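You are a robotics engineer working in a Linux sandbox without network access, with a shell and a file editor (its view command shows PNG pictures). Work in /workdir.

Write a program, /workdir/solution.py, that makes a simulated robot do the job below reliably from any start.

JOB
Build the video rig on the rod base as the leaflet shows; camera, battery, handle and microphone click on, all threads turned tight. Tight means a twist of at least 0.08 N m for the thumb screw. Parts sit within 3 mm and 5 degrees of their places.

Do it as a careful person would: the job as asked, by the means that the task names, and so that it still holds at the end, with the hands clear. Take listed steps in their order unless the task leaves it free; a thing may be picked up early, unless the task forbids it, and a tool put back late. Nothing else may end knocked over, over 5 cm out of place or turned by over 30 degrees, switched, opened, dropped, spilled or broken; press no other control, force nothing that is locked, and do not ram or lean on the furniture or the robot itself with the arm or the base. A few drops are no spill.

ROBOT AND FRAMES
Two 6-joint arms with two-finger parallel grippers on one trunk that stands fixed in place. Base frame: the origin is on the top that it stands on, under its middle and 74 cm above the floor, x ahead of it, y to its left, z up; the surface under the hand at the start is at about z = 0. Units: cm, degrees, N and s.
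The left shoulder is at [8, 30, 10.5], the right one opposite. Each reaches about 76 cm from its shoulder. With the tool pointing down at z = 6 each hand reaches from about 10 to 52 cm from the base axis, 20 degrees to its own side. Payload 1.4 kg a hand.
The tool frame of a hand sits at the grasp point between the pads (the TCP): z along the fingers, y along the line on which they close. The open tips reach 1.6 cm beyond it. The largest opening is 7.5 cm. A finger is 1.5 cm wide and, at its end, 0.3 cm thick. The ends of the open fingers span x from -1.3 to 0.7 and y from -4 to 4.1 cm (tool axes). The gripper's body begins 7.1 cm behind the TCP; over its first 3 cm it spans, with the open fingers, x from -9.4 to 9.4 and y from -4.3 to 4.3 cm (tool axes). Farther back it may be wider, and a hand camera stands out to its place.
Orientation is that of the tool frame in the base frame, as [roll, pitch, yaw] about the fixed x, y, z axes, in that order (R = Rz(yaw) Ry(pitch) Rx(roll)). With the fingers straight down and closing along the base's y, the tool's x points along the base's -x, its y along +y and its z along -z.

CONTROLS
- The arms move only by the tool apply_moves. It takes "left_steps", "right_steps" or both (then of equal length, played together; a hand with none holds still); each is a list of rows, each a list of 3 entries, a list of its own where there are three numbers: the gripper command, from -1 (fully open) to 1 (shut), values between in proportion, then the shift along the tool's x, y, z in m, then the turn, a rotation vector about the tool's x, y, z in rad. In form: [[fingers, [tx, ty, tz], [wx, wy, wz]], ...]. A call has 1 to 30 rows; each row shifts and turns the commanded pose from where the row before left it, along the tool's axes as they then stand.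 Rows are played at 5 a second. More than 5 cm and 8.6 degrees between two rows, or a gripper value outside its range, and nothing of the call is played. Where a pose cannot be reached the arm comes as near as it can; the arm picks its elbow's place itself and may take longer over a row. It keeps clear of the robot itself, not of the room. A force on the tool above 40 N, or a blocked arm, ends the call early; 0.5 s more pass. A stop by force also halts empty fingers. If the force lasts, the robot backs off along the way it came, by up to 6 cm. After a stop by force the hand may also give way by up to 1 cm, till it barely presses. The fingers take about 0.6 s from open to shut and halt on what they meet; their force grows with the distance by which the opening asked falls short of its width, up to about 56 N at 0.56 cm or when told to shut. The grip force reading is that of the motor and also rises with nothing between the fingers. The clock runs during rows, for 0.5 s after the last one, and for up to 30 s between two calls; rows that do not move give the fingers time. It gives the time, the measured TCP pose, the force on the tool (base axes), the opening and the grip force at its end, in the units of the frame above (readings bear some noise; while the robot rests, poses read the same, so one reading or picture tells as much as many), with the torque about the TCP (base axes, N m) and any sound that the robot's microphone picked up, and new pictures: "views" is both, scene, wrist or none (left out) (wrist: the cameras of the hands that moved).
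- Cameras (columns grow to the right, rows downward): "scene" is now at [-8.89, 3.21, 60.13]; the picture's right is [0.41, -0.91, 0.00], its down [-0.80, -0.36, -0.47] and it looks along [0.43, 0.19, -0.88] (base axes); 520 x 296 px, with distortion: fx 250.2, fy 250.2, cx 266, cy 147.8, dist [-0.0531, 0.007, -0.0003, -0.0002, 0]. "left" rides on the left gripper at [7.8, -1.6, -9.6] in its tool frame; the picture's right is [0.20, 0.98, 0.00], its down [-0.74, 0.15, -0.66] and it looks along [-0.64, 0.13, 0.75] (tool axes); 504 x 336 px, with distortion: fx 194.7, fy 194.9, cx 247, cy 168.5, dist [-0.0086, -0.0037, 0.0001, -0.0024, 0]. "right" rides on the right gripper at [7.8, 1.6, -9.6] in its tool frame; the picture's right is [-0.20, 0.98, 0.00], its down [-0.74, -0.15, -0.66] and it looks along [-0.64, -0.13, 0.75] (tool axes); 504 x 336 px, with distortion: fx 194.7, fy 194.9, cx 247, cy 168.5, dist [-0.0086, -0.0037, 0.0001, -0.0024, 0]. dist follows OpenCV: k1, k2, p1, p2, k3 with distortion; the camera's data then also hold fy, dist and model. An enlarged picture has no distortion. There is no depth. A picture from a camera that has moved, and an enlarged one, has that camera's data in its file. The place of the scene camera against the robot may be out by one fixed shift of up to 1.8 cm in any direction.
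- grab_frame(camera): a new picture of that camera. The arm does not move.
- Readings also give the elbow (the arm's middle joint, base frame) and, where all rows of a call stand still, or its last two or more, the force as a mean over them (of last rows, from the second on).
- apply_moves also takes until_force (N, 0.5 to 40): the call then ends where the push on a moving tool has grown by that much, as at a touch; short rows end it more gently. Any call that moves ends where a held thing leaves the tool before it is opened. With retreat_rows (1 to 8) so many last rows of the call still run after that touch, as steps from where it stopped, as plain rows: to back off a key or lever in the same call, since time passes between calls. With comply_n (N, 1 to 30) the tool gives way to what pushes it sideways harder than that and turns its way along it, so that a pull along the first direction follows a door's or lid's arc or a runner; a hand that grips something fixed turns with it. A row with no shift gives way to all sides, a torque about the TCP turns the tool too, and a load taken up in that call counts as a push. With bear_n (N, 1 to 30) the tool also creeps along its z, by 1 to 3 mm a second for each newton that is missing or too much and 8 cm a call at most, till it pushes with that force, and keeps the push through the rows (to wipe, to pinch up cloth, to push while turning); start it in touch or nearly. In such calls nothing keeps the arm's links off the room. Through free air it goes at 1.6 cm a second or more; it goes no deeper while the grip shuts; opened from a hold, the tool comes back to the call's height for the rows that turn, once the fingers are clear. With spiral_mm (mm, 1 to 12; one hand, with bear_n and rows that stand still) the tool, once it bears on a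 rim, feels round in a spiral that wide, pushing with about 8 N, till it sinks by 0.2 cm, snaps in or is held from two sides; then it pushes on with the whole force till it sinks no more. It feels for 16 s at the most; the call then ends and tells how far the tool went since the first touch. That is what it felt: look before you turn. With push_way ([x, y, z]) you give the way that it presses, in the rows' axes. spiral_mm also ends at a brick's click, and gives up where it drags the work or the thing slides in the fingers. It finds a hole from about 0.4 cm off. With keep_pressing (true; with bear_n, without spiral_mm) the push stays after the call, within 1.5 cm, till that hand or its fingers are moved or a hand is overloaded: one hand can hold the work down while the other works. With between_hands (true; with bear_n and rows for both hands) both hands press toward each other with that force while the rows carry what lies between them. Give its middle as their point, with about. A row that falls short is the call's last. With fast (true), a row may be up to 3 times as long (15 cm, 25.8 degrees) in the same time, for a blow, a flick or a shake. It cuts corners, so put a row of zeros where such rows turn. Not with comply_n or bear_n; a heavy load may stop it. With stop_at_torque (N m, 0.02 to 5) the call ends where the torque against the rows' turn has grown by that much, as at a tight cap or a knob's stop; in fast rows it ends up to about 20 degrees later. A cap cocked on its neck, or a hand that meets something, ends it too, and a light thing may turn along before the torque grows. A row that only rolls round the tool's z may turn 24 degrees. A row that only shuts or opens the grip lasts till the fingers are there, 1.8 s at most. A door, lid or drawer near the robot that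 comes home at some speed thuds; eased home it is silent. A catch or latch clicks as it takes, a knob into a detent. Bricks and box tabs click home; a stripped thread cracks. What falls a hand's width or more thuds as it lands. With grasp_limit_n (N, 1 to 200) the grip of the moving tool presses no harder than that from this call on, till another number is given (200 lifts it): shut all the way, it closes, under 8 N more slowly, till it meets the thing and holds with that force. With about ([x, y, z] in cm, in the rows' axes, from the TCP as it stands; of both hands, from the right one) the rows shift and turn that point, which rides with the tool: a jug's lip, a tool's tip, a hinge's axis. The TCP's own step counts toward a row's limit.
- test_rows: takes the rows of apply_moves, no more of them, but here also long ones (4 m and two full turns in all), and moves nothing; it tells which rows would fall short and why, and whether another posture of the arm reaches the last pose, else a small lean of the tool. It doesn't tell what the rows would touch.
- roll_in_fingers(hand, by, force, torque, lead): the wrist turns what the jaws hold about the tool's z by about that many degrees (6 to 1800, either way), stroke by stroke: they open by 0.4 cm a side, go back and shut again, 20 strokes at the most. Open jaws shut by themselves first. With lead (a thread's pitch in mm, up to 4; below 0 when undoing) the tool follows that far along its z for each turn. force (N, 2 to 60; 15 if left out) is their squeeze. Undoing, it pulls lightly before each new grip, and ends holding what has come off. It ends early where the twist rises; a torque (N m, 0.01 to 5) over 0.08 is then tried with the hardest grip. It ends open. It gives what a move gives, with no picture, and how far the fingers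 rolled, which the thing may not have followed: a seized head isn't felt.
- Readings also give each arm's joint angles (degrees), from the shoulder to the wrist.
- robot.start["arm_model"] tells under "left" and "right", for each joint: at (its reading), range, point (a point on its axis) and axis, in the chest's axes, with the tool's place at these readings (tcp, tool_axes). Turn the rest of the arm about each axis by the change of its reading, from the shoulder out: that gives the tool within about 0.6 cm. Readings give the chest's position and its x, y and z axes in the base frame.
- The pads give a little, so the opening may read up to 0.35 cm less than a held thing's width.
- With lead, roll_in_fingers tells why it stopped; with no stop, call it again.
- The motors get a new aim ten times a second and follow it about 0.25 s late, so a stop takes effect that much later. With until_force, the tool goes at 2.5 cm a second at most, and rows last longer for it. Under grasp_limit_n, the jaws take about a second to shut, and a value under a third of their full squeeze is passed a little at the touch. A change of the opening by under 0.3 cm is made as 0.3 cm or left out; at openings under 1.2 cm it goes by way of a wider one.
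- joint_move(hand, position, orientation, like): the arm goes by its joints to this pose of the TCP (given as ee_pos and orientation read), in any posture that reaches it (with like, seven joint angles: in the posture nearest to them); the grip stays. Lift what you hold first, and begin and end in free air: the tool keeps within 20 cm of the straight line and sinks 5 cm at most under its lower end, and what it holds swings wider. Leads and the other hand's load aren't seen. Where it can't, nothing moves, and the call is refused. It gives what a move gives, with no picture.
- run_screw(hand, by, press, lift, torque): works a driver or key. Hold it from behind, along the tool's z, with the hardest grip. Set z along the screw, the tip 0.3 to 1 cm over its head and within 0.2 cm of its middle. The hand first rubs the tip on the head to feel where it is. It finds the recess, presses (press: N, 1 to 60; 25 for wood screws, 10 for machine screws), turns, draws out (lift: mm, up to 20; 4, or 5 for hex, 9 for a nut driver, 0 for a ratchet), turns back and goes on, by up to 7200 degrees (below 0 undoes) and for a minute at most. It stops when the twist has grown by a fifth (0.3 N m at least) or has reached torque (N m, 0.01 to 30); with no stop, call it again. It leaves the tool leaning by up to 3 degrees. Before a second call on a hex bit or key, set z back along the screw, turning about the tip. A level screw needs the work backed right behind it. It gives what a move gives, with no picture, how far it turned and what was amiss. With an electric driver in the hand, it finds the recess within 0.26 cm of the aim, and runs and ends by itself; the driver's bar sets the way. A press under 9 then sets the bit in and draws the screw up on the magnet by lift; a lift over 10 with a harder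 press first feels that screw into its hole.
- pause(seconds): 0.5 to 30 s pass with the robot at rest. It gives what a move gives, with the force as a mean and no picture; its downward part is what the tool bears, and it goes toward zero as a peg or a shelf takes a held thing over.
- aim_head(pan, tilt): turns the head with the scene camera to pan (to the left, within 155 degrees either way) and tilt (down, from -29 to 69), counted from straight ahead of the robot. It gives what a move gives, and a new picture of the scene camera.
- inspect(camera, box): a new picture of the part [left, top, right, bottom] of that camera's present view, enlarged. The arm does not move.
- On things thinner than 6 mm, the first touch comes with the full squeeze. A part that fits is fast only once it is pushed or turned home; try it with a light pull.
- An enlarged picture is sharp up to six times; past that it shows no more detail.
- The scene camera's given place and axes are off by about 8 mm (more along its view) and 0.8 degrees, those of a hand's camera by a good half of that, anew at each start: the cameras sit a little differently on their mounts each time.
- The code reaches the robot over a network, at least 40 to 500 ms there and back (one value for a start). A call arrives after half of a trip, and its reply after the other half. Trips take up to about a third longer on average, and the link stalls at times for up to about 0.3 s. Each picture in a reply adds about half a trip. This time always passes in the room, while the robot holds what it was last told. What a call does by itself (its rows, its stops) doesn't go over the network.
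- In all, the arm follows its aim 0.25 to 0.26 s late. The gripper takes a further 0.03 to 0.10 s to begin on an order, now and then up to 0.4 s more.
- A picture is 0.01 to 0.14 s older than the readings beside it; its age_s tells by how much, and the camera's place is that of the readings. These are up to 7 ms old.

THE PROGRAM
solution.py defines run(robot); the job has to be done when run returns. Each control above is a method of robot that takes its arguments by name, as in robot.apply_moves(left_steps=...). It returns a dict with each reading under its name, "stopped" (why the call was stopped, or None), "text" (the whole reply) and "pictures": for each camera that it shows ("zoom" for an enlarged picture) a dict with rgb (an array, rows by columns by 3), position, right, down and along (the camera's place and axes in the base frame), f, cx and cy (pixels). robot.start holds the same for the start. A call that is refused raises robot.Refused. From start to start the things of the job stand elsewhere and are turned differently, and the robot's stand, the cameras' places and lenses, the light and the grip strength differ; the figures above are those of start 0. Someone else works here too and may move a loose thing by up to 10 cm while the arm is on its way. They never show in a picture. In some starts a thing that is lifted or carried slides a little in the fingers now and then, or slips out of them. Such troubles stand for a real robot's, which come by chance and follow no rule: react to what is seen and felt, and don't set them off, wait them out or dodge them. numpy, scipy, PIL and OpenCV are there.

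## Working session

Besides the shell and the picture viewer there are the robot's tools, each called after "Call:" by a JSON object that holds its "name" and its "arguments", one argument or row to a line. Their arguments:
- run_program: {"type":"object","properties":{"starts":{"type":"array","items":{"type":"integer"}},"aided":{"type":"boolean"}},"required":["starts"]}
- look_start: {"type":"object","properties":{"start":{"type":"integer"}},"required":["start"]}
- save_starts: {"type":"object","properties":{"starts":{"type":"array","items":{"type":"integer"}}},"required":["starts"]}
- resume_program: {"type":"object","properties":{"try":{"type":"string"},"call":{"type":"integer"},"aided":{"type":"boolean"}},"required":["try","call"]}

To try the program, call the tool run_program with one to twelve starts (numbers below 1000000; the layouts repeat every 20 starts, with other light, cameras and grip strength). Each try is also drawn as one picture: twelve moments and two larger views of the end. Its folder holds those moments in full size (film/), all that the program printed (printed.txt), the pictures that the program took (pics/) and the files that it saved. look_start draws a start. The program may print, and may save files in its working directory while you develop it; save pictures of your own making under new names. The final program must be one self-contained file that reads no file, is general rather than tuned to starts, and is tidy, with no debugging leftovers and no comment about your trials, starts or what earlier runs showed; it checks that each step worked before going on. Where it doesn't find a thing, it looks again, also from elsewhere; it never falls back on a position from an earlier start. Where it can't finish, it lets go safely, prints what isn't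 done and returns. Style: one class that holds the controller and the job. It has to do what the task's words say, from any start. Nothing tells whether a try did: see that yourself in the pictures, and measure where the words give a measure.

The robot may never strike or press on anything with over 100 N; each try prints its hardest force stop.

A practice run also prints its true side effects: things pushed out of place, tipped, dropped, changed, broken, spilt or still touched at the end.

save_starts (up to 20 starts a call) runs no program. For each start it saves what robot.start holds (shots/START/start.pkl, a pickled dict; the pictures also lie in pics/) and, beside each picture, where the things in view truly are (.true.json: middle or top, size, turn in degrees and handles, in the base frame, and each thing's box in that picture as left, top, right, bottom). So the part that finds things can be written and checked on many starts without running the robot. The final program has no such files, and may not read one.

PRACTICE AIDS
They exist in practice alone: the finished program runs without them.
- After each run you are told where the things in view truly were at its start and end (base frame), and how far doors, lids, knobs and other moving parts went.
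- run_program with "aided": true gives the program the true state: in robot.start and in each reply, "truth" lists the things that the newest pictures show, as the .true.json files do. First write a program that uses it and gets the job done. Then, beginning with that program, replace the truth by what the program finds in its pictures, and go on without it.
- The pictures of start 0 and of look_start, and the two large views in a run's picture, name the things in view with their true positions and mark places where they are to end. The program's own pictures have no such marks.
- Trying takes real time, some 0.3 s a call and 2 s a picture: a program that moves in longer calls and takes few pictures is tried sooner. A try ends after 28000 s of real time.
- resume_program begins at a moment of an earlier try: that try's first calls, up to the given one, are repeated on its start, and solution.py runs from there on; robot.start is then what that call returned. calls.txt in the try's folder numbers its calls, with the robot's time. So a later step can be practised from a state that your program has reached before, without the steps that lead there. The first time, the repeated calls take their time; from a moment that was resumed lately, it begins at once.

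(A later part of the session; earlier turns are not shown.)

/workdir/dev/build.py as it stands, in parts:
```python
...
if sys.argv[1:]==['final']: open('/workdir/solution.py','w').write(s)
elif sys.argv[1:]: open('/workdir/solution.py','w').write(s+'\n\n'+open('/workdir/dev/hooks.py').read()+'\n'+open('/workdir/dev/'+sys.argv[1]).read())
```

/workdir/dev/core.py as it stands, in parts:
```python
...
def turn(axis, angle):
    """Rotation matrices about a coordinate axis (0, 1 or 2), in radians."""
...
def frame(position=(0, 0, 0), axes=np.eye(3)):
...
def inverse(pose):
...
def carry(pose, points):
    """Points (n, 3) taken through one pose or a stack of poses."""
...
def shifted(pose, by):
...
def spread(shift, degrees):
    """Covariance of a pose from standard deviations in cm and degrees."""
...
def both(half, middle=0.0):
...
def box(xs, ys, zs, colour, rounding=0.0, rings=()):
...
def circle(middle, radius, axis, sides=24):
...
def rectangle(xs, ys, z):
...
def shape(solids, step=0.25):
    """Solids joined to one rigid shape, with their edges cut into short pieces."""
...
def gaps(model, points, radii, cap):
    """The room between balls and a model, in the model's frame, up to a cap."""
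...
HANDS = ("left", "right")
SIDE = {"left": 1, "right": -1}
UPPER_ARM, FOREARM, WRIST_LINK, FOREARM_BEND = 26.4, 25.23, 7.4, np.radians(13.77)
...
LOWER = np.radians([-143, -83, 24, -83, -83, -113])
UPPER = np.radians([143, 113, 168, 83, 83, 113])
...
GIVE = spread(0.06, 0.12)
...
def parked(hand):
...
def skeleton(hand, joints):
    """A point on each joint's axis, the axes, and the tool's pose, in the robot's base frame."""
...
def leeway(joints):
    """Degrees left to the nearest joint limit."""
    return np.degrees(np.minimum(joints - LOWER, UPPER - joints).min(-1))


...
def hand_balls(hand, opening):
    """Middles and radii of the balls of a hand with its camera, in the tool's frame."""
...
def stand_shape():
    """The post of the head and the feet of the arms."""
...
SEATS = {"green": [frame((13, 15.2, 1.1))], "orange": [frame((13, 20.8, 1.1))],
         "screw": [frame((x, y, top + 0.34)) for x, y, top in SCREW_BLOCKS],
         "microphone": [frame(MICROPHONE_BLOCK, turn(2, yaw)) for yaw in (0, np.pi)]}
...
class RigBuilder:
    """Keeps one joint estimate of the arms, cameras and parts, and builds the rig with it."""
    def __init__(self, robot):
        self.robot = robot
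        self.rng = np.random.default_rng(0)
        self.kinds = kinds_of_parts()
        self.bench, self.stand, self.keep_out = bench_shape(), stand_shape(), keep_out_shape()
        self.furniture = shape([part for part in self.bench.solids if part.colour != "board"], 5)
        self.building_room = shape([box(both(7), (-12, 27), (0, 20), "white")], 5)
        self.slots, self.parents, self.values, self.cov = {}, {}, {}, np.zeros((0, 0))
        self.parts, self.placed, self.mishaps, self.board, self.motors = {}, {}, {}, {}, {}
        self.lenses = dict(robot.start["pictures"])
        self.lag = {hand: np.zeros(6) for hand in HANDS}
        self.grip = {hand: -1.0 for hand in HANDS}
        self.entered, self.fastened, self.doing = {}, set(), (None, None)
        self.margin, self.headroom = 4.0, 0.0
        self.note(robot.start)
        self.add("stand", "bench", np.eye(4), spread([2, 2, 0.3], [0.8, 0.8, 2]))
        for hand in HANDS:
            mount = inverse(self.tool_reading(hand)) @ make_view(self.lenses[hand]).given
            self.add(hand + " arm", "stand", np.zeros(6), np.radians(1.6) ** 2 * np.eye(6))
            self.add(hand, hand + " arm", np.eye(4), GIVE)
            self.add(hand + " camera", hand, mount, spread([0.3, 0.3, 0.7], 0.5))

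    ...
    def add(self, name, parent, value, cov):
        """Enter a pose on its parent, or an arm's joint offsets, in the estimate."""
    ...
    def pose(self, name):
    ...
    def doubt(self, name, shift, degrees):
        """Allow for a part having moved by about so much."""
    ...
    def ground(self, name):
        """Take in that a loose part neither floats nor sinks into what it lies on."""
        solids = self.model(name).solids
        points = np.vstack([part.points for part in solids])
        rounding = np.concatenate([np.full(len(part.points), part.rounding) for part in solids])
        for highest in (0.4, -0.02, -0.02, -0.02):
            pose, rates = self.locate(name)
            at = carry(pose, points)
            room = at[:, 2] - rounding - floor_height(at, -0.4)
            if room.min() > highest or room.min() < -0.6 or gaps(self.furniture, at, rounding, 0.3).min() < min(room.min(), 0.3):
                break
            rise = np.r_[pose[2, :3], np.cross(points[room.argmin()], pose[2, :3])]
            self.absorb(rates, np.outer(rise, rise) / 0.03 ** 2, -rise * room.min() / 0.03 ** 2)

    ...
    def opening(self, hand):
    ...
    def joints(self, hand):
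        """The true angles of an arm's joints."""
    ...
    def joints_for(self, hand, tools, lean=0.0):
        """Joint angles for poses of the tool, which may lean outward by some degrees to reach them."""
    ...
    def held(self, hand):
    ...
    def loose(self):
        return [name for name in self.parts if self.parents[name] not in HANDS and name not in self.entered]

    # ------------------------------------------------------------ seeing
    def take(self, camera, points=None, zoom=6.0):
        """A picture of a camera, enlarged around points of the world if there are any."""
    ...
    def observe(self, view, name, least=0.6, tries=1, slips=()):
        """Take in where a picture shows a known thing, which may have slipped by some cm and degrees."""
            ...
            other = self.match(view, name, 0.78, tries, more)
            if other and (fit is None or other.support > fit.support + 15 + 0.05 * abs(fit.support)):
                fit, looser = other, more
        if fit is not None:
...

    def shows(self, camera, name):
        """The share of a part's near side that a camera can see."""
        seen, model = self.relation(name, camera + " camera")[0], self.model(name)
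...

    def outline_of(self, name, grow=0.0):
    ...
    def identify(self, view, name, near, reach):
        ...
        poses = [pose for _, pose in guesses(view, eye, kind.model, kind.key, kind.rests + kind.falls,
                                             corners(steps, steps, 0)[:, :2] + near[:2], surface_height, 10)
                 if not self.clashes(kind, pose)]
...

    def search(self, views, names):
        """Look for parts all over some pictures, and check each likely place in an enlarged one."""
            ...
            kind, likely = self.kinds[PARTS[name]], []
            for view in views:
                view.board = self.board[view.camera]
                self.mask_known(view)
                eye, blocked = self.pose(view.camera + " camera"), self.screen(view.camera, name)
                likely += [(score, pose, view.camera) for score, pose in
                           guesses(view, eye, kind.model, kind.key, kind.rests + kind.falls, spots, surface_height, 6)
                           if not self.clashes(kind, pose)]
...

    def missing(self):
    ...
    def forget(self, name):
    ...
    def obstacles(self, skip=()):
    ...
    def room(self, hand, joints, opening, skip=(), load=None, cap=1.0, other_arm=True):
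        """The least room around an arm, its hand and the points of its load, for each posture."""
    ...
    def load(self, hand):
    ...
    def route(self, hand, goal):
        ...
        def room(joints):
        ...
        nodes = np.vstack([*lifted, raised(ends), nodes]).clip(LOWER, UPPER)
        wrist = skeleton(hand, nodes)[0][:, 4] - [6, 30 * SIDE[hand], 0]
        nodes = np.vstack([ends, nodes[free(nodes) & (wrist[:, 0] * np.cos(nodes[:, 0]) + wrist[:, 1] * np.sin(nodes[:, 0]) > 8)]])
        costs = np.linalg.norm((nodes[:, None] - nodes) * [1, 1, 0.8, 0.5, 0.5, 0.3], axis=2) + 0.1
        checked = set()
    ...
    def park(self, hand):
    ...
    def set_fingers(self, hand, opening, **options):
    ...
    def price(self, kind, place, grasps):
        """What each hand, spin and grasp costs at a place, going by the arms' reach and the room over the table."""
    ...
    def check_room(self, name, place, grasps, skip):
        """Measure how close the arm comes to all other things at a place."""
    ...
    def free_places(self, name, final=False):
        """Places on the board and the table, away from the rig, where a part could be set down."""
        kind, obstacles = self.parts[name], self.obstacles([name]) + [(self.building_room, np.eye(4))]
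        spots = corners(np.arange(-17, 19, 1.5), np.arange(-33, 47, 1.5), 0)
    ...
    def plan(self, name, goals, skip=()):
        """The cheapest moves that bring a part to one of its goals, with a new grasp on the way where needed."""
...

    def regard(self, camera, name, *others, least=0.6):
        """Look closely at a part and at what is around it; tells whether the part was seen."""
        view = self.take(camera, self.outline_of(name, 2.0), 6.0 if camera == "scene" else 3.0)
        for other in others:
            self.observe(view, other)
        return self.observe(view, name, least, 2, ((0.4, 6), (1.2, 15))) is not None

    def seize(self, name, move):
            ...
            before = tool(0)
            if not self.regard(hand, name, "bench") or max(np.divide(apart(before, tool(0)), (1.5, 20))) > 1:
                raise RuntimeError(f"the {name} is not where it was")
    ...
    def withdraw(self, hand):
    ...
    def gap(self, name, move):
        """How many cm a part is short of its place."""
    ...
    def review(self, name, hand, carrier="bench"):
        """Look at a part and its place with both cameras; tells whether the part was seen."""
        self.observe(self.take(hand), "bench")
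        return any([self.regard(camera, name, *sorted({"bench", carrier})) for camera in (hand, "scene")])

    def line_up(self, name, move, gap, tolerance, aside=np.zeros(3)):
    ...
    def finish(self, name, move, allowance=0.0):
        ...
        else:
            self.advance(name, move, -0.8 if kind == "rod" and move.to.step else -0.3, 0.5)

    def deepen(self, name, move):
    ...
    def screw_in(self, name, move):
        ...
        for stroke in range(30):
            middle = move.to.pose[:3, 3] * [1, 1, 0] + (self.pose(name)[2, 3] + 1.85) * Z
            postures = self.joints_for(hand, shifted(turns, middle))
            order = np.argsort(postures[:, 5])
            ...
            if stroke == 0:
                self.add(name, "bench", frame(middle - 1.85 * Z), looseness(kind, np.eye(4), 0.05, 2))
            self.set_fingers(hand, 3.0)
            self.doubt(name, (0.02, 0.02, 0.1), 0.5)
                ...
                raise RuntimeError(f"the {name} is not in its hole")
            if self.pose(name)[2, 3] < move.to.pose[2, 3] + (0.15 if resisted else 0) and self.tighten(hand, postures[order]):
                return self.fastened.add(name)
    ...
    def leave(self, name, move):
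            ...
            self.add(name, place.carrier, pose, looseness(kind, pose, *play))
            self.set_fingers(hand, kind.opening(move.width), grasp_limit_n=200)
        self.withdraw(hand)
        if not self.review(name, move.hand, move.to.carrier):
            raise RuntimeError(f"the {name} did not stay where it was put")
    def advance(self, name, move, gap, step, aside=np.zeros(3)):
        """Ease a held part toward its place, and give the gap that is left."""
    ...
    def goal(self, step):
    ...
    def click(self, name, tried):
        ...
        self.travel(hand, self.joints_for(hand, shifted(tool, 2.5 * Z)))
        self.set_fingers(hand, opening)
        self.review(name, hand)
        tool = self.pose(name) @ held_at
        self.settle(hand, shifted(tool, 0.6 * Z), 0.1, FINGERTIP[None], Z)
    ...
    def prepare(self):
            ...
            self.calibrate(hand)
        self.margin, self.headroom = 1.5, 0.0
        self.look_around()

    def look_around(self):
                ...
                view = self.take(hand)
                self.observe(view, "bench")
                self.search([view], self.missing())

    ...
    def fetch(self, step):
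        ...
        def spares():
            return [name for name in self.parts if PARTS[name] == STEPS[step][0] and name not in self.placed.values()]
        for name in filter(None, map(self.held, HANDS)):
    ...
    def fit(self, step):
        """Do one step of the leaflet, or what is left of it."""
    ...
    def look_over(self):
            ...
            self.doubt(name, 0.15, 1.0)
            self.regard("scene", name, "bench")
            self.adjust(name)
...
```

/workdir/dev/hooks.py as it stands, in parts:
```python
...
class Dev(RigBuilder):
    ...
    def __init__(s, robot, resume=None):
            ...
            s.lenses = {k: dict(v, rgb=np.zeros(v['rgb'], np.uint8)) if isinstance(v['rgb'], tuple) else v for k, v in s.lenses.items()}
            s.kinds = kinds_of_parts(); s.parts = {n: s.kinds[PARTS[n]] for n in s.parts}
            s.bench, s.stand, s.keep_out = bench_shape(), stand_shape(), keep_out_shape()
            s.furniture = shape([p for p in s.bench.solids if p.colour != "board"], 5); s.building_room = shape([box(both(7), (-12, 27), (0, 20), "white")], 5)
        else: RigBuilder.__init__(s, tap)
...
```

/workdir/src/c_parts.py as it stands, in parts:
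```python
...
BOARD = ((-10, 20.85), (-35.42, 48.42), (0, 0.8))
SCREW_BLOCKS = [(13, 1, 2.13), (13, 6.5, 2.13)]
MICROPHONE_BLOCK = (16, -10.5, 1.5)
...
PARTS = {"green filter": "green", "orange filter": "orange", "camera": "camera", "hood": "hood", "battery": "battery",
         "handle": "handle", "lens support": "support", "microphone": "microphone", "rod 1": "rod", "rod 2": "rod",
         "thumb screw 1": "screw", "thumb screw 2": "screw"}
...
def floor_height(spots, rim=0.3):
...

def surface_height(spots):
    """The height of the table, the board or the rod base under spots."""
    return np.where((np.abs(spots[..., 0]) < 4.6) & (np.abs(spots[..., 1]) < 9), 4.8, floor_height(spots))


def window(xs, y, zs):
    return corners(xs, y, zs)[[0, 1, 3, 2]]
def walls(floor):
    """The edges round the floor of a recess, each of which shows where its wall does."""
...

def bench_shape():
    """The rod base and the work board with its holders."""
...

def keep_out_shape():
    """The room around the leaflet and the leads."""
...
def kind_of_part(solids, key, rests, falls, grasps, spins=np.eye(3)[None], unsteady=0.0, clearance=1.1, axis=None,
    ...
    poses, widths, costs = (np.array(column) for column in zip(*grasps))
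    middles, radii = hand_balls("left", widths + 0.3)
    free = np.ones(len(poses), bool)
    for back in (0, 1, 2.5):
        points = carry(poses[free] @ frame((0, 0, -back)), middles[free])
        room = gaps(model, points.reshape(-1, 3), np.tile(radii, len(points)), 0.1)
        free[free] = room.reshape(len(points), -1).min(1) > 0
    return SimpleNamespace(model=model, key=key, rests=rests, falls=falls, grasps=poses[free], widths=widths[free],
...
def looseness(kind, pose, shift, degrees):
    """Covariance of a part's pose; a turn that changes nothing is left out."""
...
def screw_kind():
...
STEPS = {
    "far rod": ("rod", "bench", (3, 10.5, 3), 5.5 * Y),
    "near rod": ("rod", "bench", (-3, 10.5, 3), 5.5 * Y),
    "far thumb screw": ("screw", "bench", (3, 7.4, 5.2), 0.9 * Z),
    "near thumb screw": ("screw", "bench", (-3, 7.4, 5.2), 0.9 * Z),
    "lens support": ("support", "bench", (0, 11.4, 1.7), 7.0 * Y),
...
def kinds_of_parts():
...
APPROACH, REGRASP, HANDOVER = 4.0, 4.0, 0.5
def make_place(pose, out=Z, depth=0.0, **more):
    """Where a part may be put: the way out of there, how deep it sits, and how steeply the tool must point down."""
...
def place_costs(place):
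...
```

```bash
cd /workdir; python3 - <<'EOF'
import re
def sub(f,a,b,n=1):
    s=open('src/'+f).read(); assert s.count(a)>=1,(f,a); 
    if n==1: assert s.count(a)==1,(f,a,s.count(a))
    open('src/'+f,'w').write(s.replace(a,b))
open('dev/ed.py','w').write('''def sub(f,a,b,n=1):
    s=open('/workdir/src/'+f).read(); assert s.count(a)>=1,(f,a)
    if n==1: assert s.count(a)==1,(f,a,s.count(a))
    open('/workdir/src/'+f,'w').write(s.replace(a,b))
''')
sub('b_arm.py','''    """Degrees left to the nearest joint limit."""
    return np.degrees(np.minimum(joints - LOWER, UPPER - joints).min(-1))
''','''    """Degrees left to the nearest joint limit, or till the wrist comes too near the axis of the swing."""
    slopes = np.cumsum(joints[..., 1:4], -1) - [0, FOREARM_BEND, 0]
    out = np.sin(slopes) @ [UPPER_ARM, FOREARM, WRIST_LINK]
    return np.minimum(np.degrees(np.minimum(joints - LOWER, UPPER - joints).min(-1)), 2 * (out - 9))
''')
sub('e_move.py','''        wrist = skeleton(hand, nodes)[0][:, 4] - [6, 30 * SIDE[hand], 0]
        nodes = np.vstack([ends, nodes[free(nodes) & (wrist[:, 0] * np.cos(nodes[:, 0]) + wrist[:, 1] * np.sin(nodes[:, 0]) > 8)]])
''','''        nodes = np.vstack([ends, nodes[free(nodes) & (leeway(nodes) > -6)]])
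''')
sub('c_parts.py','''def surface_height(spots):
    """The height of the table, the board or the rod base under spots."""
    return np.where((np.abs(spots[..., 0]) < 4.6) & (np.abs(spots[..., 1]) < 9), 4.8, floor_height(spots))


''','')
s=open('src/c_parts.py').read()
a=s.index('def bench_shape():');b=s.index('def keep_out_shape')
s=s[:a]+'''def base_solids():
    rings = []
    for half, ys in ((1.75, (-1.25, 5.25)), (1.85, (-7.65, -4.55))):
        rings += [(rectangle(both(half), ys, 4.8), Z)] + walls(rectangle(both(half), ys, 4.25))
    for x in (-3, 3):
        rings += [(circle((x, 7.4, 4.8), 0.26, 2, 12), Z), (circle((x, 9, 3), 0.78, 1), Y)]
    return [box(both(4.6), both(9), (0.8, 4.8), "dark", 0, rings), box(both(5.8), (-8.5, 8), (0.8, 1.15), "dark", 0.15)]


def holder_solids():
    x, y, top = MICROPHONE_BLOCK
    solids = [box((8.8, 17.2), (13, 23), (0.8, 2.93), "dark", 0.1),
              box(both(1.6, x), both(2, y), (0.8, top), "dark", 0.08, [(rectangle(both(0.85, x), both(0.9, y), top), Z)])]
    solids += [box(both(1.2, x), both(1.2, y), (0.8, top), "dark", 0.08, [(circle((x, y, top), 0.34, 2, 12), Z)])
               for x, y, top in SCREW_BLOCKS]
    return solids + [box((2.77, 10), both(0.39, y), (0.8, 1.9), "dark", 0.15) for y in (33, 43)]


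def bench_shapes(fixtures):
    """The board with what is fixed on it, to be seen, and the fixtures alone, to be kept clear of."""
    return shape(fixtures + [box(*BOARD, "board")]), shape(fixtures, 5)


'''+s[b:]
s=re.sub(r'(": \("\w+", )"bench"',r'\1"base"',s)
open('src/c_parts.py','w').write(s)
sub('c_parts.py','''    middles, radii = hand_balls("left", widths + 0.3)
    free = np.ones(len(poses), bool)
    for back in (0, 1, 2.5):
        points = carry(poses[free] @ frame((0, 0, -back)), middles[free])
''','''    free = np.ones(len(poses), bool)
    for aside, back, wider in ((0, 1, 0.3), (0, 2.5, 0.3), (0.1, -0.05, 0.18), (-0.1, -0.05, 0.18)):
        middles, radii = hand_balls("left", widths[free] + wider)
        points = carry(poses[free] @ frame((aside, 0, -back)), middles)
''')
sub('d_belief.py','''        self.bench, self.stand, self.keep_out = bench_shape(), stand_shape(), keep_out_shape()
        self.furniture = shape([part for part in self.bench.solids if part.colour != "board"], 5)
''','''        self.stand, self.keep_out = stand_shape(), keep_out_shape()
        self.bench, self.furniture = bench_shapes(base_solids() + holder_solids())
''')
sub('d_belief.py','''        self.add("stand", "bench", np.eye(4), spread([2, 2, 0.3], [0.8, 0.8, 2]))
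''','''        self.add("stand", "bench", np.eye(4), spread([2, 2, 0.3], [0.8, 0.8, 2]))
        self.add("base", "bench", np.eye(4), np.zeros((6, 6)))
''')
sub('d_belief.py','''            room = at[:, 2] - rounding - floor_height(at, -0.4)
            if room.min() > highest or room.min() < -0.6 or gaps(self.furniture, at, rounding, 0.3).min() < min(room.min(), 0.3):
                break
''','''            room = at[:, 2] - rounding - floor_height(at, -0.4)
            propped = min(gaps(model, carry(inverse(place), at), rounding, 0.3).min() for model, place in self.obstacles([name]))
            if room.min() > highest or room.min() < -0.6 or propped < min(room.min(), 0.3):
                break
''')
sub('d_belief.py','''        return [name for name in self.parts if self.parents[name] not in HANDS and name not in self.entered]
''','''        return [name for name in PARTS if name in self.parts and self.parents[name] not in HANDS and name not in self.entered]

    def surface_height(self, spots):
        """The height of the table, the board or the rod base under spots."""
        on_base = carry(inverse(self.pose("base")), np.c_[spots[:, :2], np.zeros(len(spots))])
        return np.where((np.abs(on_base[:, :2]) < (4.6, 9)).all(1), 4.8, floor_height(spots))

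    def free_base(self):
        """From now on, allow for the rod base shifting on the board."""
        self.bench, self.furniture = bench_shapes(holder_solids())
        self.parts["base"] = SimpleNamespace(model=shape(base_solids()), axis=None, faintest=0.3)
''')
sub('d_belief.py','spots, surface_height, 6','spots, self.surface_height, 6')
sub('d_belief.py','near[:2], surface_height, 10','near[:2], self.surface_height, 10')
sub('d_belief.py','''            if other and (fit is None or other.support > fit.support + 15 + 0.05 * abs(fit.support)):
''','''            if other and (fit is None or other.share > fit.share and other.support > fit.support + 15 + 0.05 * abs(fit.support)):
''')
sub('d_belief.py','''    def shows(self, camera, name):
''','''    def observe_bench(self, view, slips=()):
        """Take in where a picture shows the board and the rod base."""
        self.observe(view, "bench")
        if "base" in self.parts:
            self.doubt("base", (0.02, 0.02, 0.005), (0.02, 0.02, 0.1))
            self.observe(view, "base", slips=slips)

    def shows(self, camera, name):
''')
sub('f_plan.py','[(self.building_room, np.eye(4))]','[(self.building_room, self.pose("base"))]')
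sub('g_hands.py','''    def regard(self, camera, name, *others, least=0.6):
        """Look closely at a part and at what is around it; tells whether the part was seen."""
        view = self.take(camera, self.outline_of(name, 2.0), 6.0 if camera == "scene" else 3.0)
        for other in others:
            self.observe(view, other)
        return self.observe(view, name, least, 2, ((0.4, 6), (1.2, 15))) is not None
''','''    def regard(self, camera, name, carrier="bench", least=0.6):
        """Look closely at a part and at what is around it; tells whether the part was seen."""
        view = self.take(camera, self.outline_of(name, 2.0), 6.0 if camera == "scene" else 3.0)
        self.observe_bench(view)
        if carrier in PARTS:
            self.observe(view, carrier)
        slips = (0.4, 6), (1.2, 15)
        if name in self.entered and self.entered[name].to.depth > 2:
            slips = [(0.1 + shift * np.abs(self.entered[name].to.out), 3) for shift, _ in slips]
        return self.observe(view, name, least, 2, slips) is not None
''')
sub('g_hands.py','self.regard(hand, name, "bench")','self.regard(hand, name)',0)
sub('g_hands.py','''        self.observe(self.take(hand), "bench")
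        return any([self.regard(camera, name, *sorted({"bench", carrier})) for camera in (hand, "scene")])
''','''        self.observe_bench(self.take(hand))
        return any([self.regard(camera, name, carrier) for camera in (hand, "scene")])
''')
sub('g_hands.py','''            middle = move.to.pose[:3, 3] * [1, 1, 0] + (self.pose(name)[2, 3] + 1.85) * Z
''','''            seat = (self.pose("base") @ move.to.offset)[:3, 3]
            middle = seat * [1, 1, 0] + (self.pose(name)[2, 3] + 1.85) * Z
''')
sub('g_hands.py','''                self.add(name, "bench", frame(middle - 1.85 * Z), looseness(kind, np.eye(4), 0.05, 2))
''','''                self.add(name, "base", shifted(move.to.offset, (middle - seat - 1.85) * Z), looseness(kind, np.eye(4), 0.05, 2))
''')
sub('g_hands.py','self.pose(name)[2, 3] < move.to.pose[2, 3] + (0.15 if resisted else 0)','self.gap(name, move) < (0.15 if resisted else 0)')
sub('g_hands.py','''            self.set_fingers(hand, kind.opening(move.width), grasp_limit_n=200)
        self.withdraw(hand)
''','''            self.set_fingers(hand, 0, grasp_limit_n=3)
            self.set_fingers(hand, kind.opening(move.width))
        self.withdraw(hand)
''')
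sub('g_hands.py','''            self.advance(name, move, -0.8 if kind == "rod" and move.to.step else -0.3, 0.5)
''','''            self.advance(name, move, -0.8 if kind == "rod" and move.to.step else -0.3 if move.to.depth else -0.45, 0.5)
''')
sub('g_hands.py','''        self.set_fingers(hand, opening)
        self.review(name, hand)
''','''        self.set_fingers(hand, opening, grasp_limit_n=200)
        self.review(name, hand)
''')
sub('h_job.py','''                self.observe(view, "bench")
                self.search([view]''','''                self.observe_bench(view)
                self.search([view]''')
sub('h_job.py','''        for view in views:
            self.observe(view, "bench")
''','''        for view in views:
            self.observe_bench(view, [((0.4, 0.4, 0.01), (0.1, 0.1, 3)), ((3, 3, 0.01), (0.1, 0.1, 12))])
''')
sub('h_job.py','self.regard("scene", name, "bench")','self.regard("scene", name)')
sub('h_job.py','''        self.margin, self.headroom = 1.5, 0.0
''','''        self.margin, self.headroom = 1.5, 0.0
        self.free_base()
''')
sub('h_job.py','if PARTS[name] == STEPS[step][0] and name not in self.placed.values()]','if PARTS.get(name) == STEPS[step][0] and name not in self.placed.values()]')
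s=open('dev/hooks.py').read()
s=s.replace('''s.parts = {n: s.kinds[PARTS[n]] for n in s.parts}
            s.bench, s.stand, s.keep_out = bench_shape(), stand_shape(), keep_out_shape()
            s.furniture = shape([p for p in s.bench.solids if p.colour != "board"], 5); s.building_room''','''s.parts = {n: s.kinds[PARTS[n]] for n in s.parts if n != 'base'}
            s.stand, s.keep_out = stand_shape(), keep_out_shape(); s.free_base()
            if 'base' not in s.slots:
                s.add('base', 'bench', np.eye(4), np.zeros((6, 6)))
                for n, m in s.entered.items():
                    if m.to.carrier == 'bench': m.to.carrier = s.parents[n] = 'base'
            s.building_room''')
open('dev/hooks.py','w').write(s)
EOF
cp dev/core.py /tmp/core_old.py; python3 dev/build.py x3.py; cd dev; python3 - <<'EOF'
import sys;sys.path.insert(0,'/tmp')
import core,core_old
a,b=core_old.kinds_of_parts(),core.kinds_of_parts()
for k in a: print(k,len(a[k].grasps),len(b[k].grasps), {float(w):(int((a[k].widths==w).sum()),int((b[k].widths==w).sum())) for w in set(a[k].widths)})
EOF
cat t16.py | head -60
```

```text
rod 286 284 {1.5: (286, 284)}
screw 228 204 {0.46: (36, 12), 1.9: (192, 192)}
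support 210 196 {1.8: (192, 192), 2.76: (18, 4)}
camera 804 770 {4.8: (762, 730), 5.6: (42, 40)}
hood 30 30 {6.34: (30, 30)}
green 98 98 {0.6: (50, 50), 3.2: (48, 48)}
orange 98 98 {0.6: (50, 50), 3.2: (48, 48)}
battery 738 734 {4.0: (366, 364), 5.2: (372, 370)}
handle 554 548 {2.38: (342, 340), 2.0: (212, 208)}
microphone 2038 1946 {1.96: (1592, 1512), 2.7: (446, 434)}
# offline planner test: parts from the scene datasets
from core import *
import os,pickle,time,glob,sys
np.set_printoptions(suppress=True,linewidth=170,precision=2)
db=pickle.load(open('db.pkl','rb'))
class Fake:
    def __init__(s,n): s.start=pickle.load(open(f'/workdir/shots/{n}/start.pkl','rb'))
KN={'mic':'microphone','slide':'orange'}
exec(open('hooks.py').read())
def whole(j):
    out=[]
    for step,(k,carrier,at,way) in STEPS.items():
        ns=[n for n in j.loose() if PARTS[n]==k]
        if not ns: continue
        G=j.pose(carrier)@frame(at);n=min(ns,key=lambda n:apart(j.pose(n),G)[0])
        goal=make_place(G,way+unit(way),True,steepness=-.999 if k=='screw' else .5);t=time.time();txt=''
        if os.environ.get('K',k)==k:
          away=j.in_the_way(n,goal)
          if not away and not j.plan(n,[goal]): away=[o for o in j.neighbours(n,goal)[:3] if j.plan(n,[goal],[o])][:1]
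          for o in away:
            p=j.plan(o,j.free_places(o,True));txt+=f'(away {o} {show_plan(j,o,p)})'
            if p: j.values[o]=p[-1].to.pose
          t=time.time();p=j.plan(n,[goal])
          if p: txt+=show_plan(j,n,p)
          else:
            K=j.parts[n];g=SimpleNamespace(poses=K.grasps,widths=K.widths,costs=K.costs);txt+=f'FAIL at {j.pose(n)[:3,3].round(1)}'
            for pl in [make_place(j.pose(n),j.lift(n),lean=8),goal]+j.seats(n):
                j.price(K,pl,g);a=np.isfinite(place_costs(pl)).sum((1,2));j.check_room(n,pl,g,());txt+=f' {a}>{np.isfinite(place_costs(pl)).sum((1,2))}'
                if a.sum() and not np.isfinite(place_costs(pl)).sum():
                    ob=j.obstacles
                    for i,nm in enumerate(['stand','keep','furn']+[x for x in j.parts if x!=n]):
                        j.obstacles=lambda skip:[ob(skip)[i]];j.price(K,pl,g);j.check_room(n,pl,g,());c=np.isfinite(place_costs(pl)).sum()
                        if c<a.sum(): txt+=f'<{nm} {c}>'
                    del j.obstacles;txt+=str(pl.pose[:3,:3].round(1).tolist())
          out.append(f'{k[:4]} {txt}'+(f' [{time.time()-t:.0f}s]' if time.time()-t>3 else ''))
        j.values[n]=G;j.placed[step]=n
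    print(' | '.join(out),flush=True)
if __name__=='__main__':
  for sid in sorted({d['id'] for d in db}):
    ds=[d for d in db if d['id']==sid]
    if sys.argv[1:] and sid[9:] not in sys.argv[1:]: continue
    j=RigBuilder(Fake(3));j.joints=lambda h:parked(h);j.values['stand']=frame(-ds[0]['b'])
    for d in ds:
        k=KN.get(d['kind'],d['kind'])
        if k=='orange': continue
        n=[n for n in j.missing() if PARTS[n]==k][0];j.add(n,'bench',d['pose'],spread(.1,1));j.parts[n]=j.kinds[k];j.ground(n)
    for k in ('green','orange'): j.add(k+' filter','bench',SEATS[k][0],GIVE);j.parts[k+' filter']=j.kinds[k]
    print('==',sid,ds[0]['b'],j.missing(),end=' ');whole(j)
```

```bash
cd /workdir/dev; cat > t25.py <<'EOF'
# offline test of the job's planning and routing with ideal motions
from core import *
import os,pickle,time,glob,sys
np.set_printoptions(suppress=True,linewidth=170,precision=2)
db=pickle.load(open('db.pkl','rb'))
class Fake:
    class Refused(Exception): pass
    def __init__(s,n): s.start=pickle.load(open(f'/workdir/shots/{n}/start.pkl','rb'))
KN={'mic':'microphone','slide':'orange'}
lean=lambda T:int(np.degrees(np.arccos(-T[2,2].clip(-1,1))))
class Ideal(RigBuilder):
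    def joints(s,h): return s.q[h]
    def opening(s,h): return s.w[h]
    def drive(s,h,path): s.q[h]=path[-1]
    def shake(s,h,path,*a): s.q[h]=path[-1]
    def settle(s,h,tool,*a): s.q[h]=s.joints_for(h,tool)
    def relax(s,h): pass
    def regard(s,*a,**k): return True
    def review(s,*a,**k): return True
    def survey(s):
        for h in HANDS:
            if s.held(h) is None: s.park(h)
    def look_around(s): pass
    def set_fingers(s,h,w,**k):
        s.grip[h]=1 if w==0 else 0
        s.w[h]=w if w else s.doing[1].width-.1
    def seize(s,name,move):
        s.txt+=f' {name[:3]}{name[-1] if name[-1] in "12" else ""}:{move.hand[0]}{"H" if s.parents[name] in HANDS else ""}{lean(s.pose(name)@move.grasp)}';RigBuilder.seize(s,name,move)
    def screw_in(s,name,move):
        s.advance(name,move,0,1);s.fastened.add(name)
    def advance(s,name,move,gap,*a): return RigBuilder.advance(s,name,move,max(gap,0),*a)
    def put(s,name,move):
        s.txt+='>'+('' if move.to.step else 'S' if move.to.depth else 'A' if move.to.final else 'T')+str(lean(move.to.pose@move.turn@move.grasp));RigBuilder.put(s,name,move)
    def push(s,*a): s.fastened.add(s.doing[0]);s.q[a[0]]=a[1]
    def persist(s,action,*a):
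        def wrapped(*a):
            try: action(*a)
            except RuntimeError as e:
                import traceback;s.txt+=f' !!{e} {[f.name for f in traceback.extract_tb(e.__traceback__)][-4:-1]}'
                raise
        return RigBuilder.persist(s,wrapped,*a)
def make(sid):
    ds=[d for d in db if d['id']==sid]
    j=Ideal.__new__(Ideal);j.q={h:parked(h) for h in HANDS};j.w={h:7.5 for h in HANDS};j.txt='';j.__init__(Fake(3));j.values['stand']=frame(-ds[0]['b']);j.margin=1.5
    j.free_base()
    for d in ds:
        k=KN.get(d['kind'],d['kind'])
        if k=='orange': continue
        n=[n for n in j.missing() if PARTS[n]==k][0];j.add(n,'bench',d['pose'],spread(.1,1));j.parts[n]=j.kinds[k];j.ground(n)
    for k in ('green','orange'): j.add(k+' filter','bench',SEATS[k][0],GIVE);j.parts[k+' filter']=j.kinds[k]
    return j,ds
if __name__=='__main__':
  import io,contextlib
  for sid in sorted({d['id'] for d in db}):
    if sys.argv[1:] and sid[9:] not in sys.argv[1:]: continue
    j,ds=make(sid);t=time.time();miss=j.missing()
    for step in STEPS:
        if not any(PARTS[n]==STEPS[step][0] for n in j.loose()):
            if step=='hood':j.add('hood','base',frame(STEPS[step][2]),GIVE);j.parts['hood']=j.kinds['hood'];j.entered['hood']=SimpleNamespace(to=j.goal(step),turn=np.eye(4));j.placed[step]='hood'
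            continue
        with contextlib.redirect_stdout(io.StringIO()):
            if not j.persist(j.fit,step): j.txt+=' FAILED';break
    print('==',sid,ds[0]['b'][:2],miss,j.txt[:900],f'[{time.time()-t:.0f}s]',flush=True)
EOF
python3 -c "
import pickle;print(sorted({d['id'] for d in pickle.load(open('db.pkl','rb'))}))"
(OMP_NUM_THREADS=1 timeout 560 python3 t25.py 0 1 2 3 4 > /tmp/a.txt 2>&1 &  OMP_NUM_THREADS=1 timeout 560 python3 t25.py 5 6 7 8 9 10 14 19 26 > /tmp/b.txt 2>&1; wait); cat /tmp/a.txt /tmp/b.txt
```

```text
['017_start0', '018_start2', '019_start1', '019_start3', '019_start4', '019_start5', '019_start6', '019_start8', '019_start9']
== 017_start0 [25.  7.] []  rod1:l4>0 rod2:l7>7 thu2:l28 thu2:rH63>S22 thu2:l0>0 !!no way to bring the near thumb screw to its place ['wrapped', 'fit'] !!no way to bring the near thumb screw to its place ['wrapped', 'fit'] !!no way to bring the near thumb screw to its place ['wrapped', 'fit'] !!no way to bring the near thumb screw to its place ['wrapped', 'fit'] !!no way to bring the near thumb screw to its place ['wrapped', 'fit'] !!no way to bring the near thumb screw to its place ['wrapped', 'fit'] !!no way to bring the near thumb screw to its place ['wrapped', 'fit'] FAILED [59s]
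== 018_start2 [30.  7.] []  rod2:l6>7 rod1:l7>7 thu2:l14 thu2:rH71>S37 thu2:l0>0 thu1:r27>T30 thu1:r30 thu1:lH96>0 len:l7>7 cam:l44 cam:rH83 !!no clear way for the right arm ['seize', 'seize', 'travel'] cam:rH83 !!no clear way for the right arm ['seize', 'seize', 'travel'] cam:rH83 !!no clear way for the right arm ['seize', 'seize', 'travel'] cam:rH83 !!no clear way for the right arm ['seize', 'seize', 'travel'] cam:rH83 !!no clear way for the right arm ['seize', 'seize', 'travel'] cam:rH83 !!no clear way for the right arm ['seize', 'seize', 'travel'] cam:rH83 !!no clear way for the right arm ['seize', 'seize', 'travel'] FAILED [135s]
== 019_start1 [30.  7.] []  rod2:l1>0 len:l7>A7 rod1:l3>0 thu2:l15 thu2:rH59>S22 thu2:l0>0 thu1:r20>T22 thu1:r30 thu1:lH96>0 len:l7>7 cam:r33 cam:lH83>7 hoo:l13>T15 hoo:l7>7 gre:l30>30 ora:l30>30 bat:r35 bat:lH65>30 han:r37>37 mic:r6>75 [104s]
== 019_start3 [30. -8.] []  len:l15>A15 rod1:l7>7 rod2:l7>16 thu2:l41 thu2:rH76>0 thu1:l1>T0 thu1:l30 thu1:rH96>0 len:l15>15 cam:r32 cam:lH60>22 !!no clear way for the right arm ['present', 'travel', 'park']>22 hoo:l22>22 gre:l30>30 ora:l30>30 bat:r31>60 han:r44 han:lH67>44 mic:r18>75 [93s]
== 019_start4 [30.  2.] []  rod1:l7>A7 rod2:l1>15 rod1:l7>7 thu1:r18 thu1:lH45>0 thu2:l14 thu2:rH78>S45 thu2:l0>0 len:l0>0 cam:l33 cam:rH46>30 hoo:l8>T7 hoo:l15>15 gre:l30>30 ora:l30>30 bat:r23>68 han:r11 han:lH50>37 mic:r45 mic:lH48>33 [78s]
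== 019_start5 [30. 12.] []  rod1:l5>15 len:l22>A22 rod2:l7>7 thu2:r16 thu2:lH77>0 thu1:l5>T0 thu1:r7 thu1:lH86>0 len:l15>15 cam:l16 cam:rH78 !!no clear way for the right arm ['seize', 'seize', 'travel'] cam:rH78 !!no clear way for the right arm ['seize', 'seize', 'travel'] cam:rH78 !!no clear way for the right arm ['seize', 'seize', 'travel'] cam:rH78 !!no clear way for the right arm ['seize', 'seize', 'travel'] cam:rH78 !!no clear way for the right arm ['seize', 'seize', 'travel'] cam:rH78 !!no clear way for the right arm ['seize', 'seize', 'travel'] cam:rH78 !!no clear way for the right arm ['seize', 'seize', 'travel'] FAILED [128s]
== 019_start6 [30. -8.] []  rod2:l7>7 len:l7>A7 rod1:l1>30 thu1:r19 thu1:lH97>0 thu2:r7>T7 thu2:r30 thu2:lH96>0 len:l7>7 cam:l47 cam:rH78>22 hoo:l13>15 gre:l30>30 ora:l30>30 bat:r23>67 han:r44 han:lH67>44 mic:r16>90 [77s]
== 019_start8 [30. -8.] []  len:l14>A15 rod1:r21>21 rod2:l0>30 thu1:r12 thu1:lH86>0 thu2:r5 thu2:lH86>0 len:l15>15 cam:r21 cam:lH38>22 hoo:l15>T15 hoo:r45>45 gre:l30>30 ora:l30>30 bat:r21 bat:lH81>22 han:r30>30 mic:r11>75 [67s]
== 019_start9 [30. -8.] []  rod1:l1>15 rod2:l8>16 thu1:l29 thu1:rH83>0 thu2:l44 thu2:rH73>0 len:l3>0 cam:r16 cam:lH38>22 hoo:l15>T15 hoo:r45>45 gre:l30>30 ora:l30>30 bat:r28 bat:lH87>29 han:r43 han:lH67>44 mic:r17>20 [70s]
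```

```bash
cd /workdir/dev; cat > t26.py <<'EOF'
from t25 import *
j,ds=make('019_start5')
for n in ['rod 1','rod 2','thumb screw 1','thumb screw 2','lens support']: j.forget(n)
try: j.fit('camera')
except RuntimeError as e: print(e)
print(j.txt)
name,move=j.doing;h=move.hand
tool=j.pose(name)@move.grasp@frame(-APPROACH*Z)
q=j.joints_for(h,tool,16);print(np.degrees(q),leeway(q),np.degrees(j.joints('right')),np.degrees(j.joints('left')))
print(j.room(h,q[None],j.opening(h),(),None,3.0), j.room(h,q[None],j.opening(h),[name],None,3.0),j.room(h,q[None],j.opening(h),[name],None,3.0,False))
print(tool, j.pose(name),j.pose('left'))
for back,up in ((0,3),(3,0),(6,0),(0,7),(4,4),(0,12),(10,0)):
    t=shifted(tool@frame(-back*Z),up*Z);qq=j.joints_for(h,t);print(back,up,np.degrees(qq).round(),leeway(qq).round(1),j.room(h,qq.clip(LOWER,UPPER)[None],j.opening(h),(),None,3.0))
j,ds=make('017_start0')
for n in ['thumb screw 1','thumb screw 2']: print(n,j.pose(n))
EOF
python3 t26.py
```

```text
no clear way for the right arm
 cam:l16 cam:rH78
[ 81.92  28.68  84.57  77.54  78.75 -37.13] 4.249822854731119 [-120.   25.   65.   55.    0.    0.] [-25.08  17.11  79.81  68.06  35.4  -66.16]
[0.5] [2.45] [2.45]
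[[  0.02  -0.26   0.97  -2.51]
 [ -0.68  -0.71  -0.17 -10.1 ]
 [  0.73  -0.66  -0.19  22.27]
 [  0.     0.     0.     1.  ]] [[  0.26   0.75  -0.61   2.34]
 [  0.71   0.28   0.65 -14.14]
 [  0.66  -0.6   -0.46  24.74]
 [  0.     0.     0.     1.  ]] [[-0.79 -0.61 -0.05  4.88]
 [-0.45  0.65 -0.61 -9.75]
 [ 0.41 -0.46 -0.79 20.32]
 [ 0.    0.    0.    1.  ]]
0 3 [ 82.  28.  79.  84.  79. -37.] -1.0 [-1.51]
3 0 [ 86.  35.  76. 100.  77. -17.] -16.7 [0.29]
6 0 [ 91.  40.  69. 115.  75.  -3.] -32.3 [-2.]
0 7 [ 82.  28.  69.  93.  79. -37.] -10.2 [-1.21]
4 4 [ 88.  36.  65. 114.  76. -12.] -31.5 [-0.42]
0 12 [ 82.  32.  53. 107.  79. -37.] -23.7 [-1.12]
10 0 [ 96.  45.  61. 130.  70.   9.] -46.7 [-4.88]
thumb screw 1 [[-0.02  0.45  0.89 10.18]
 [ 0.02  0.89 -0.45 24.65]
 [-1.    0.01 -0.03  1.79]
 [ 0.    0.    0.    1.  ]]
thumb screw 2 [[-0.   -0.98  0.21 20.44]
 [-0.02  0.21  0.98 12.15]
 [-1.   -0.   -0.02  1.76]
 [ 0.    0.    0.    1.  ]]
```

```bash
cd /workdir/dev; cat > t26.py <<'EOF'
from t25 import *
import sys;sys.path.insert(0,'/tmp');import core_old
j,ds=make('017_start0')
for n in ['rod 1','rod 2','thumb screw 2']: j.forget(n)
n='thumb screw 1'
for n2 in j.loose(): print(n2,j.pose(n2)[:3,3])
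for K in (core_old.screw_kind(),j.kinds['screw']):
    j.parts[n]=K
    g=SimpleNamespace(poses=K.grasps,widths=K.widths,costs=K.costs);pl=make_place(j.pose(n),Z,2.0,lean=8)
    j.price(K,pl,g);a=np.isfinite(place_costs(pl)).sum((1,2));j.check_room(n,pl,g,());print(a,np.isfinite(place_costs(pl)).sum((1,2)))
    for side,sp,w in zip(*np.nonzero(np.isfinite(place_costs(pl)))): print(side,sp,K.widths[w],K.grasps[w][:3,3],K.grasps[w][:3,2],K.grasps[w][:3,0],round(pl.room[side,sp,w],2))
    p=j.plan(n,[j.goal('near thumb screw')]);print(p and [(m.hand,m.width) for m in p])
    print([ (K.grasps[w][:3,3].round(2).tolist(),K.grasps[w][:3,2].round(2).tolist(),K.grasps[w][:3,0].round(1).tolist()) for w in np.flatnonzero(K.widths<1)][:18])
EOF
python3 t26.py | cut -c1-900 | head -50
```

```text
green filter [13.  15.2  1.1]
orange filter [13.  20.8  1.1]
camera [-17.5  -22.22   2.93]
hood [-4.61 44.08  0.84]
battery [ 10.49 -34.59   2.88]
handle [ 19.67 -24.74   2.08]
lens support [-8.98 29.76  0.65]
microphone [  9.91 -11.92   1.81]
thumb screw 1 [10.18 24.65  1.79]
[138  10] [18  0]
0 10 0.46 [ 1.25  0.   -1.12] [-1.  0. -0.] [ 0.  0. -1.] 0.23
0 10 0.46 [ 1.09  0.   -1.26] [-0.99  0.    0.13] [-0.13  0.   -0.99] 0.06
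0 10 0.46 [ 1.24  0.   -1.28] [-0.99  0.    0.13] [-0.13  0.   -0.99] 0.19
0 10 0.46 [ 1.21  0.   -1.44] [-0.97  0.    0.26] [-0.26  0.   -0.97] 0.14
0 10 0.46 [ 1.15  0.   -1.6 ] [-0.92  0.    0.38] [-0.38  0.   -0.92] 0.1
0 11 0.46 [ 1.06  0.   -1.4 ] [-0.97  0.    0.26] [-0.26  0.   -0.97] 0.04
0 11 0.46 [ 1.21  0.   -1.44] [-0.97  0.    0.26] [-0.26  0.   -0.97] 0.1
0 11 0.46 [ 1.02  0.   -1.54] [-0.92  0.    0.38] [-0.38  0.   -0.92] 0.15
0 11 0.46 [ 1.15  0.   -1.6 ] [-0.92  0.    0.38] [-0.38  0.   -0.92] 0.28
0 22 0.46 [-1.15  0.   -1.6 ] [ 0.92 -0.    0.38] [ 0.38  0.   -0.92] 0.1
0 22 0.46 [-1.21  0.   -1.44] [ 0.97 -0.    0.26] [ 0.26  0.   -0.97] 0.14
0 22 0.46 [-1.09  0.   -1.26] [ 0.99 -0.    0.13] [ 0.13  0.   -0.99] 0.06
0 22 0.46 [-1.24  0.   -1.28] [ 0.99 -0.    0.13] [ 0.13  0.   -0.99] 0.19
0 22 0.46 [-1.25  0.   -1.12] [ 1. -0.  0.] [ 0.  0. -1.] 0.23
0 23 0.46 [-1.02  0.   -1.54] [ 0.92 -0.    0.38] [ 0.38  0.   -0.92] 0.15
0 23 0.46 [-1.15  0.   -1.6 ] [ 0.92 -0.    0.38] [ 0.38  0.   -0.92] 0.28
0 23 0.46 [-1.06  0.   -1.4 ] [ 0.97 -0.    0.26] [ 0.26  0.   -0.97] 0.04
0 23 0.46 [-1.21  0.   -1.44] [ 0.97 -0.    0.26] [ 0.26  0.   -0.97] 0.1
[('left', np.float64(0.46)), ('right', np.float64(1.9)), ('left', np.float64(1.9))]
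[([1.21, 0.0, -0.8], [-0.97, 0.0, -0.26], [-0.3, 0.0, 1.0]), ([1.09, 0.0, -0.98], [-0.99, 0.0, -0.13], [-0.1, 0.0, 1.0]), ([1.24, 0.0, -0.96], [-0.99, 0.0, -0.13], [-0.1, 0.0, 1.0]), ([1.1, 0.0, -1.12], [-1.0, 0.0, -0.0], [-0.0, 0.0, 1.0]), ([1.25, 0.0, -1.12], [-1.0, 0.0, -0.0], [-0.0, 0.0, 1.0]), ([1.25, 0.0, -1.12], [-1.0, 0.0, -0.0], [0.0, 0.0, -1.0]), ([1.09, 0.0, -1.26], [-0.99, 0.0, 0.13], [0.1, -0.0, 1.0]), ([1.24, 0.0, -1.28], [-0.99, 0.0, 0.13], [0.1, -0.0, 1.0]), ([1.09, 0.0, -1.26], [-0.99, 0.0, 0.13], [-0.1, 0.0, -1.0]), ([1.24, 0.0, -1.28], [-0.99, 0.0, 0.13], [-0.1, 0.0, -1.0]), ([1.06, 0.0, -1.4], [-0.97, 0.0, 0.26], [0.3, -0.0, 1.0]), ([1.21, 0.0, -1.44], [-0.97, 0.0, 0.26], [0.3, -0.0, 1.0]), ([1.06, 0.0, -1.4], [-0.97, 0.0, 0.26], [-0.3, 0.0, -1.0]), ([1.21, 0.0, -1.44], [-0.97, 0.0, 0.26], [-0.3, 0.0, -1.0]), ([1.02, 0.0, -1.54], [-0.92, 0.0, 0.38], [0.4, -0.0, 0.9]),
[68  6] [0 0]
None
[([1.24, 0.0, -0.96], [-0.99, 0.0, -0.13], [-0.1, 0.0, 1.0]), ([1.25, 0.0, -1.12], [-1.0, 0.0, -0.0], [-0.0, 0.0, 1.0]), ([1.09, 0.0, -1.26], [-0.99, 0.0, 0.13], [0.1, -0.0, 1.0]), ([1.24, 0.0, -1.28], [-0.99, 0.0, 0.13], [0.1, -0.0, 1.0]), ([1.21, 0.0, -1.44], [-0.97, 0.0, 0.26], [0.3, -0.0, 1.0]), ([1.15, 0.0, -1.6], [-0.92, 0.0, 0.38], [0.4, -0.0, 0.9]), ([-1.15, 0.0, -1.6], [0.92, -0.0, 0.38], [-0.4, 0.0, 0.9]), ([-1.21, 0.0, -1.44], [0.97, -0.0, 0.26], [-0.3, 0.0, 1.0]), ([-1.09, 0.0, -1.26], [0.99, -0.0, 0.13], [-0.1, 0.0, 1.0]), ([-1.24, 0.0, -1.28], [0.99, -0.0, 0.13], [-0.1, 0.0, 1.0]), ([-1.25, 0.0, -1.12], [1.0, -0.0, 0.0], [-0.0, 0.0, 1.0]), ([-1.24, 0.0, -0.96], [0.99, 0.0, -0.13], [0.1, -0.0, 1.0])]
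```

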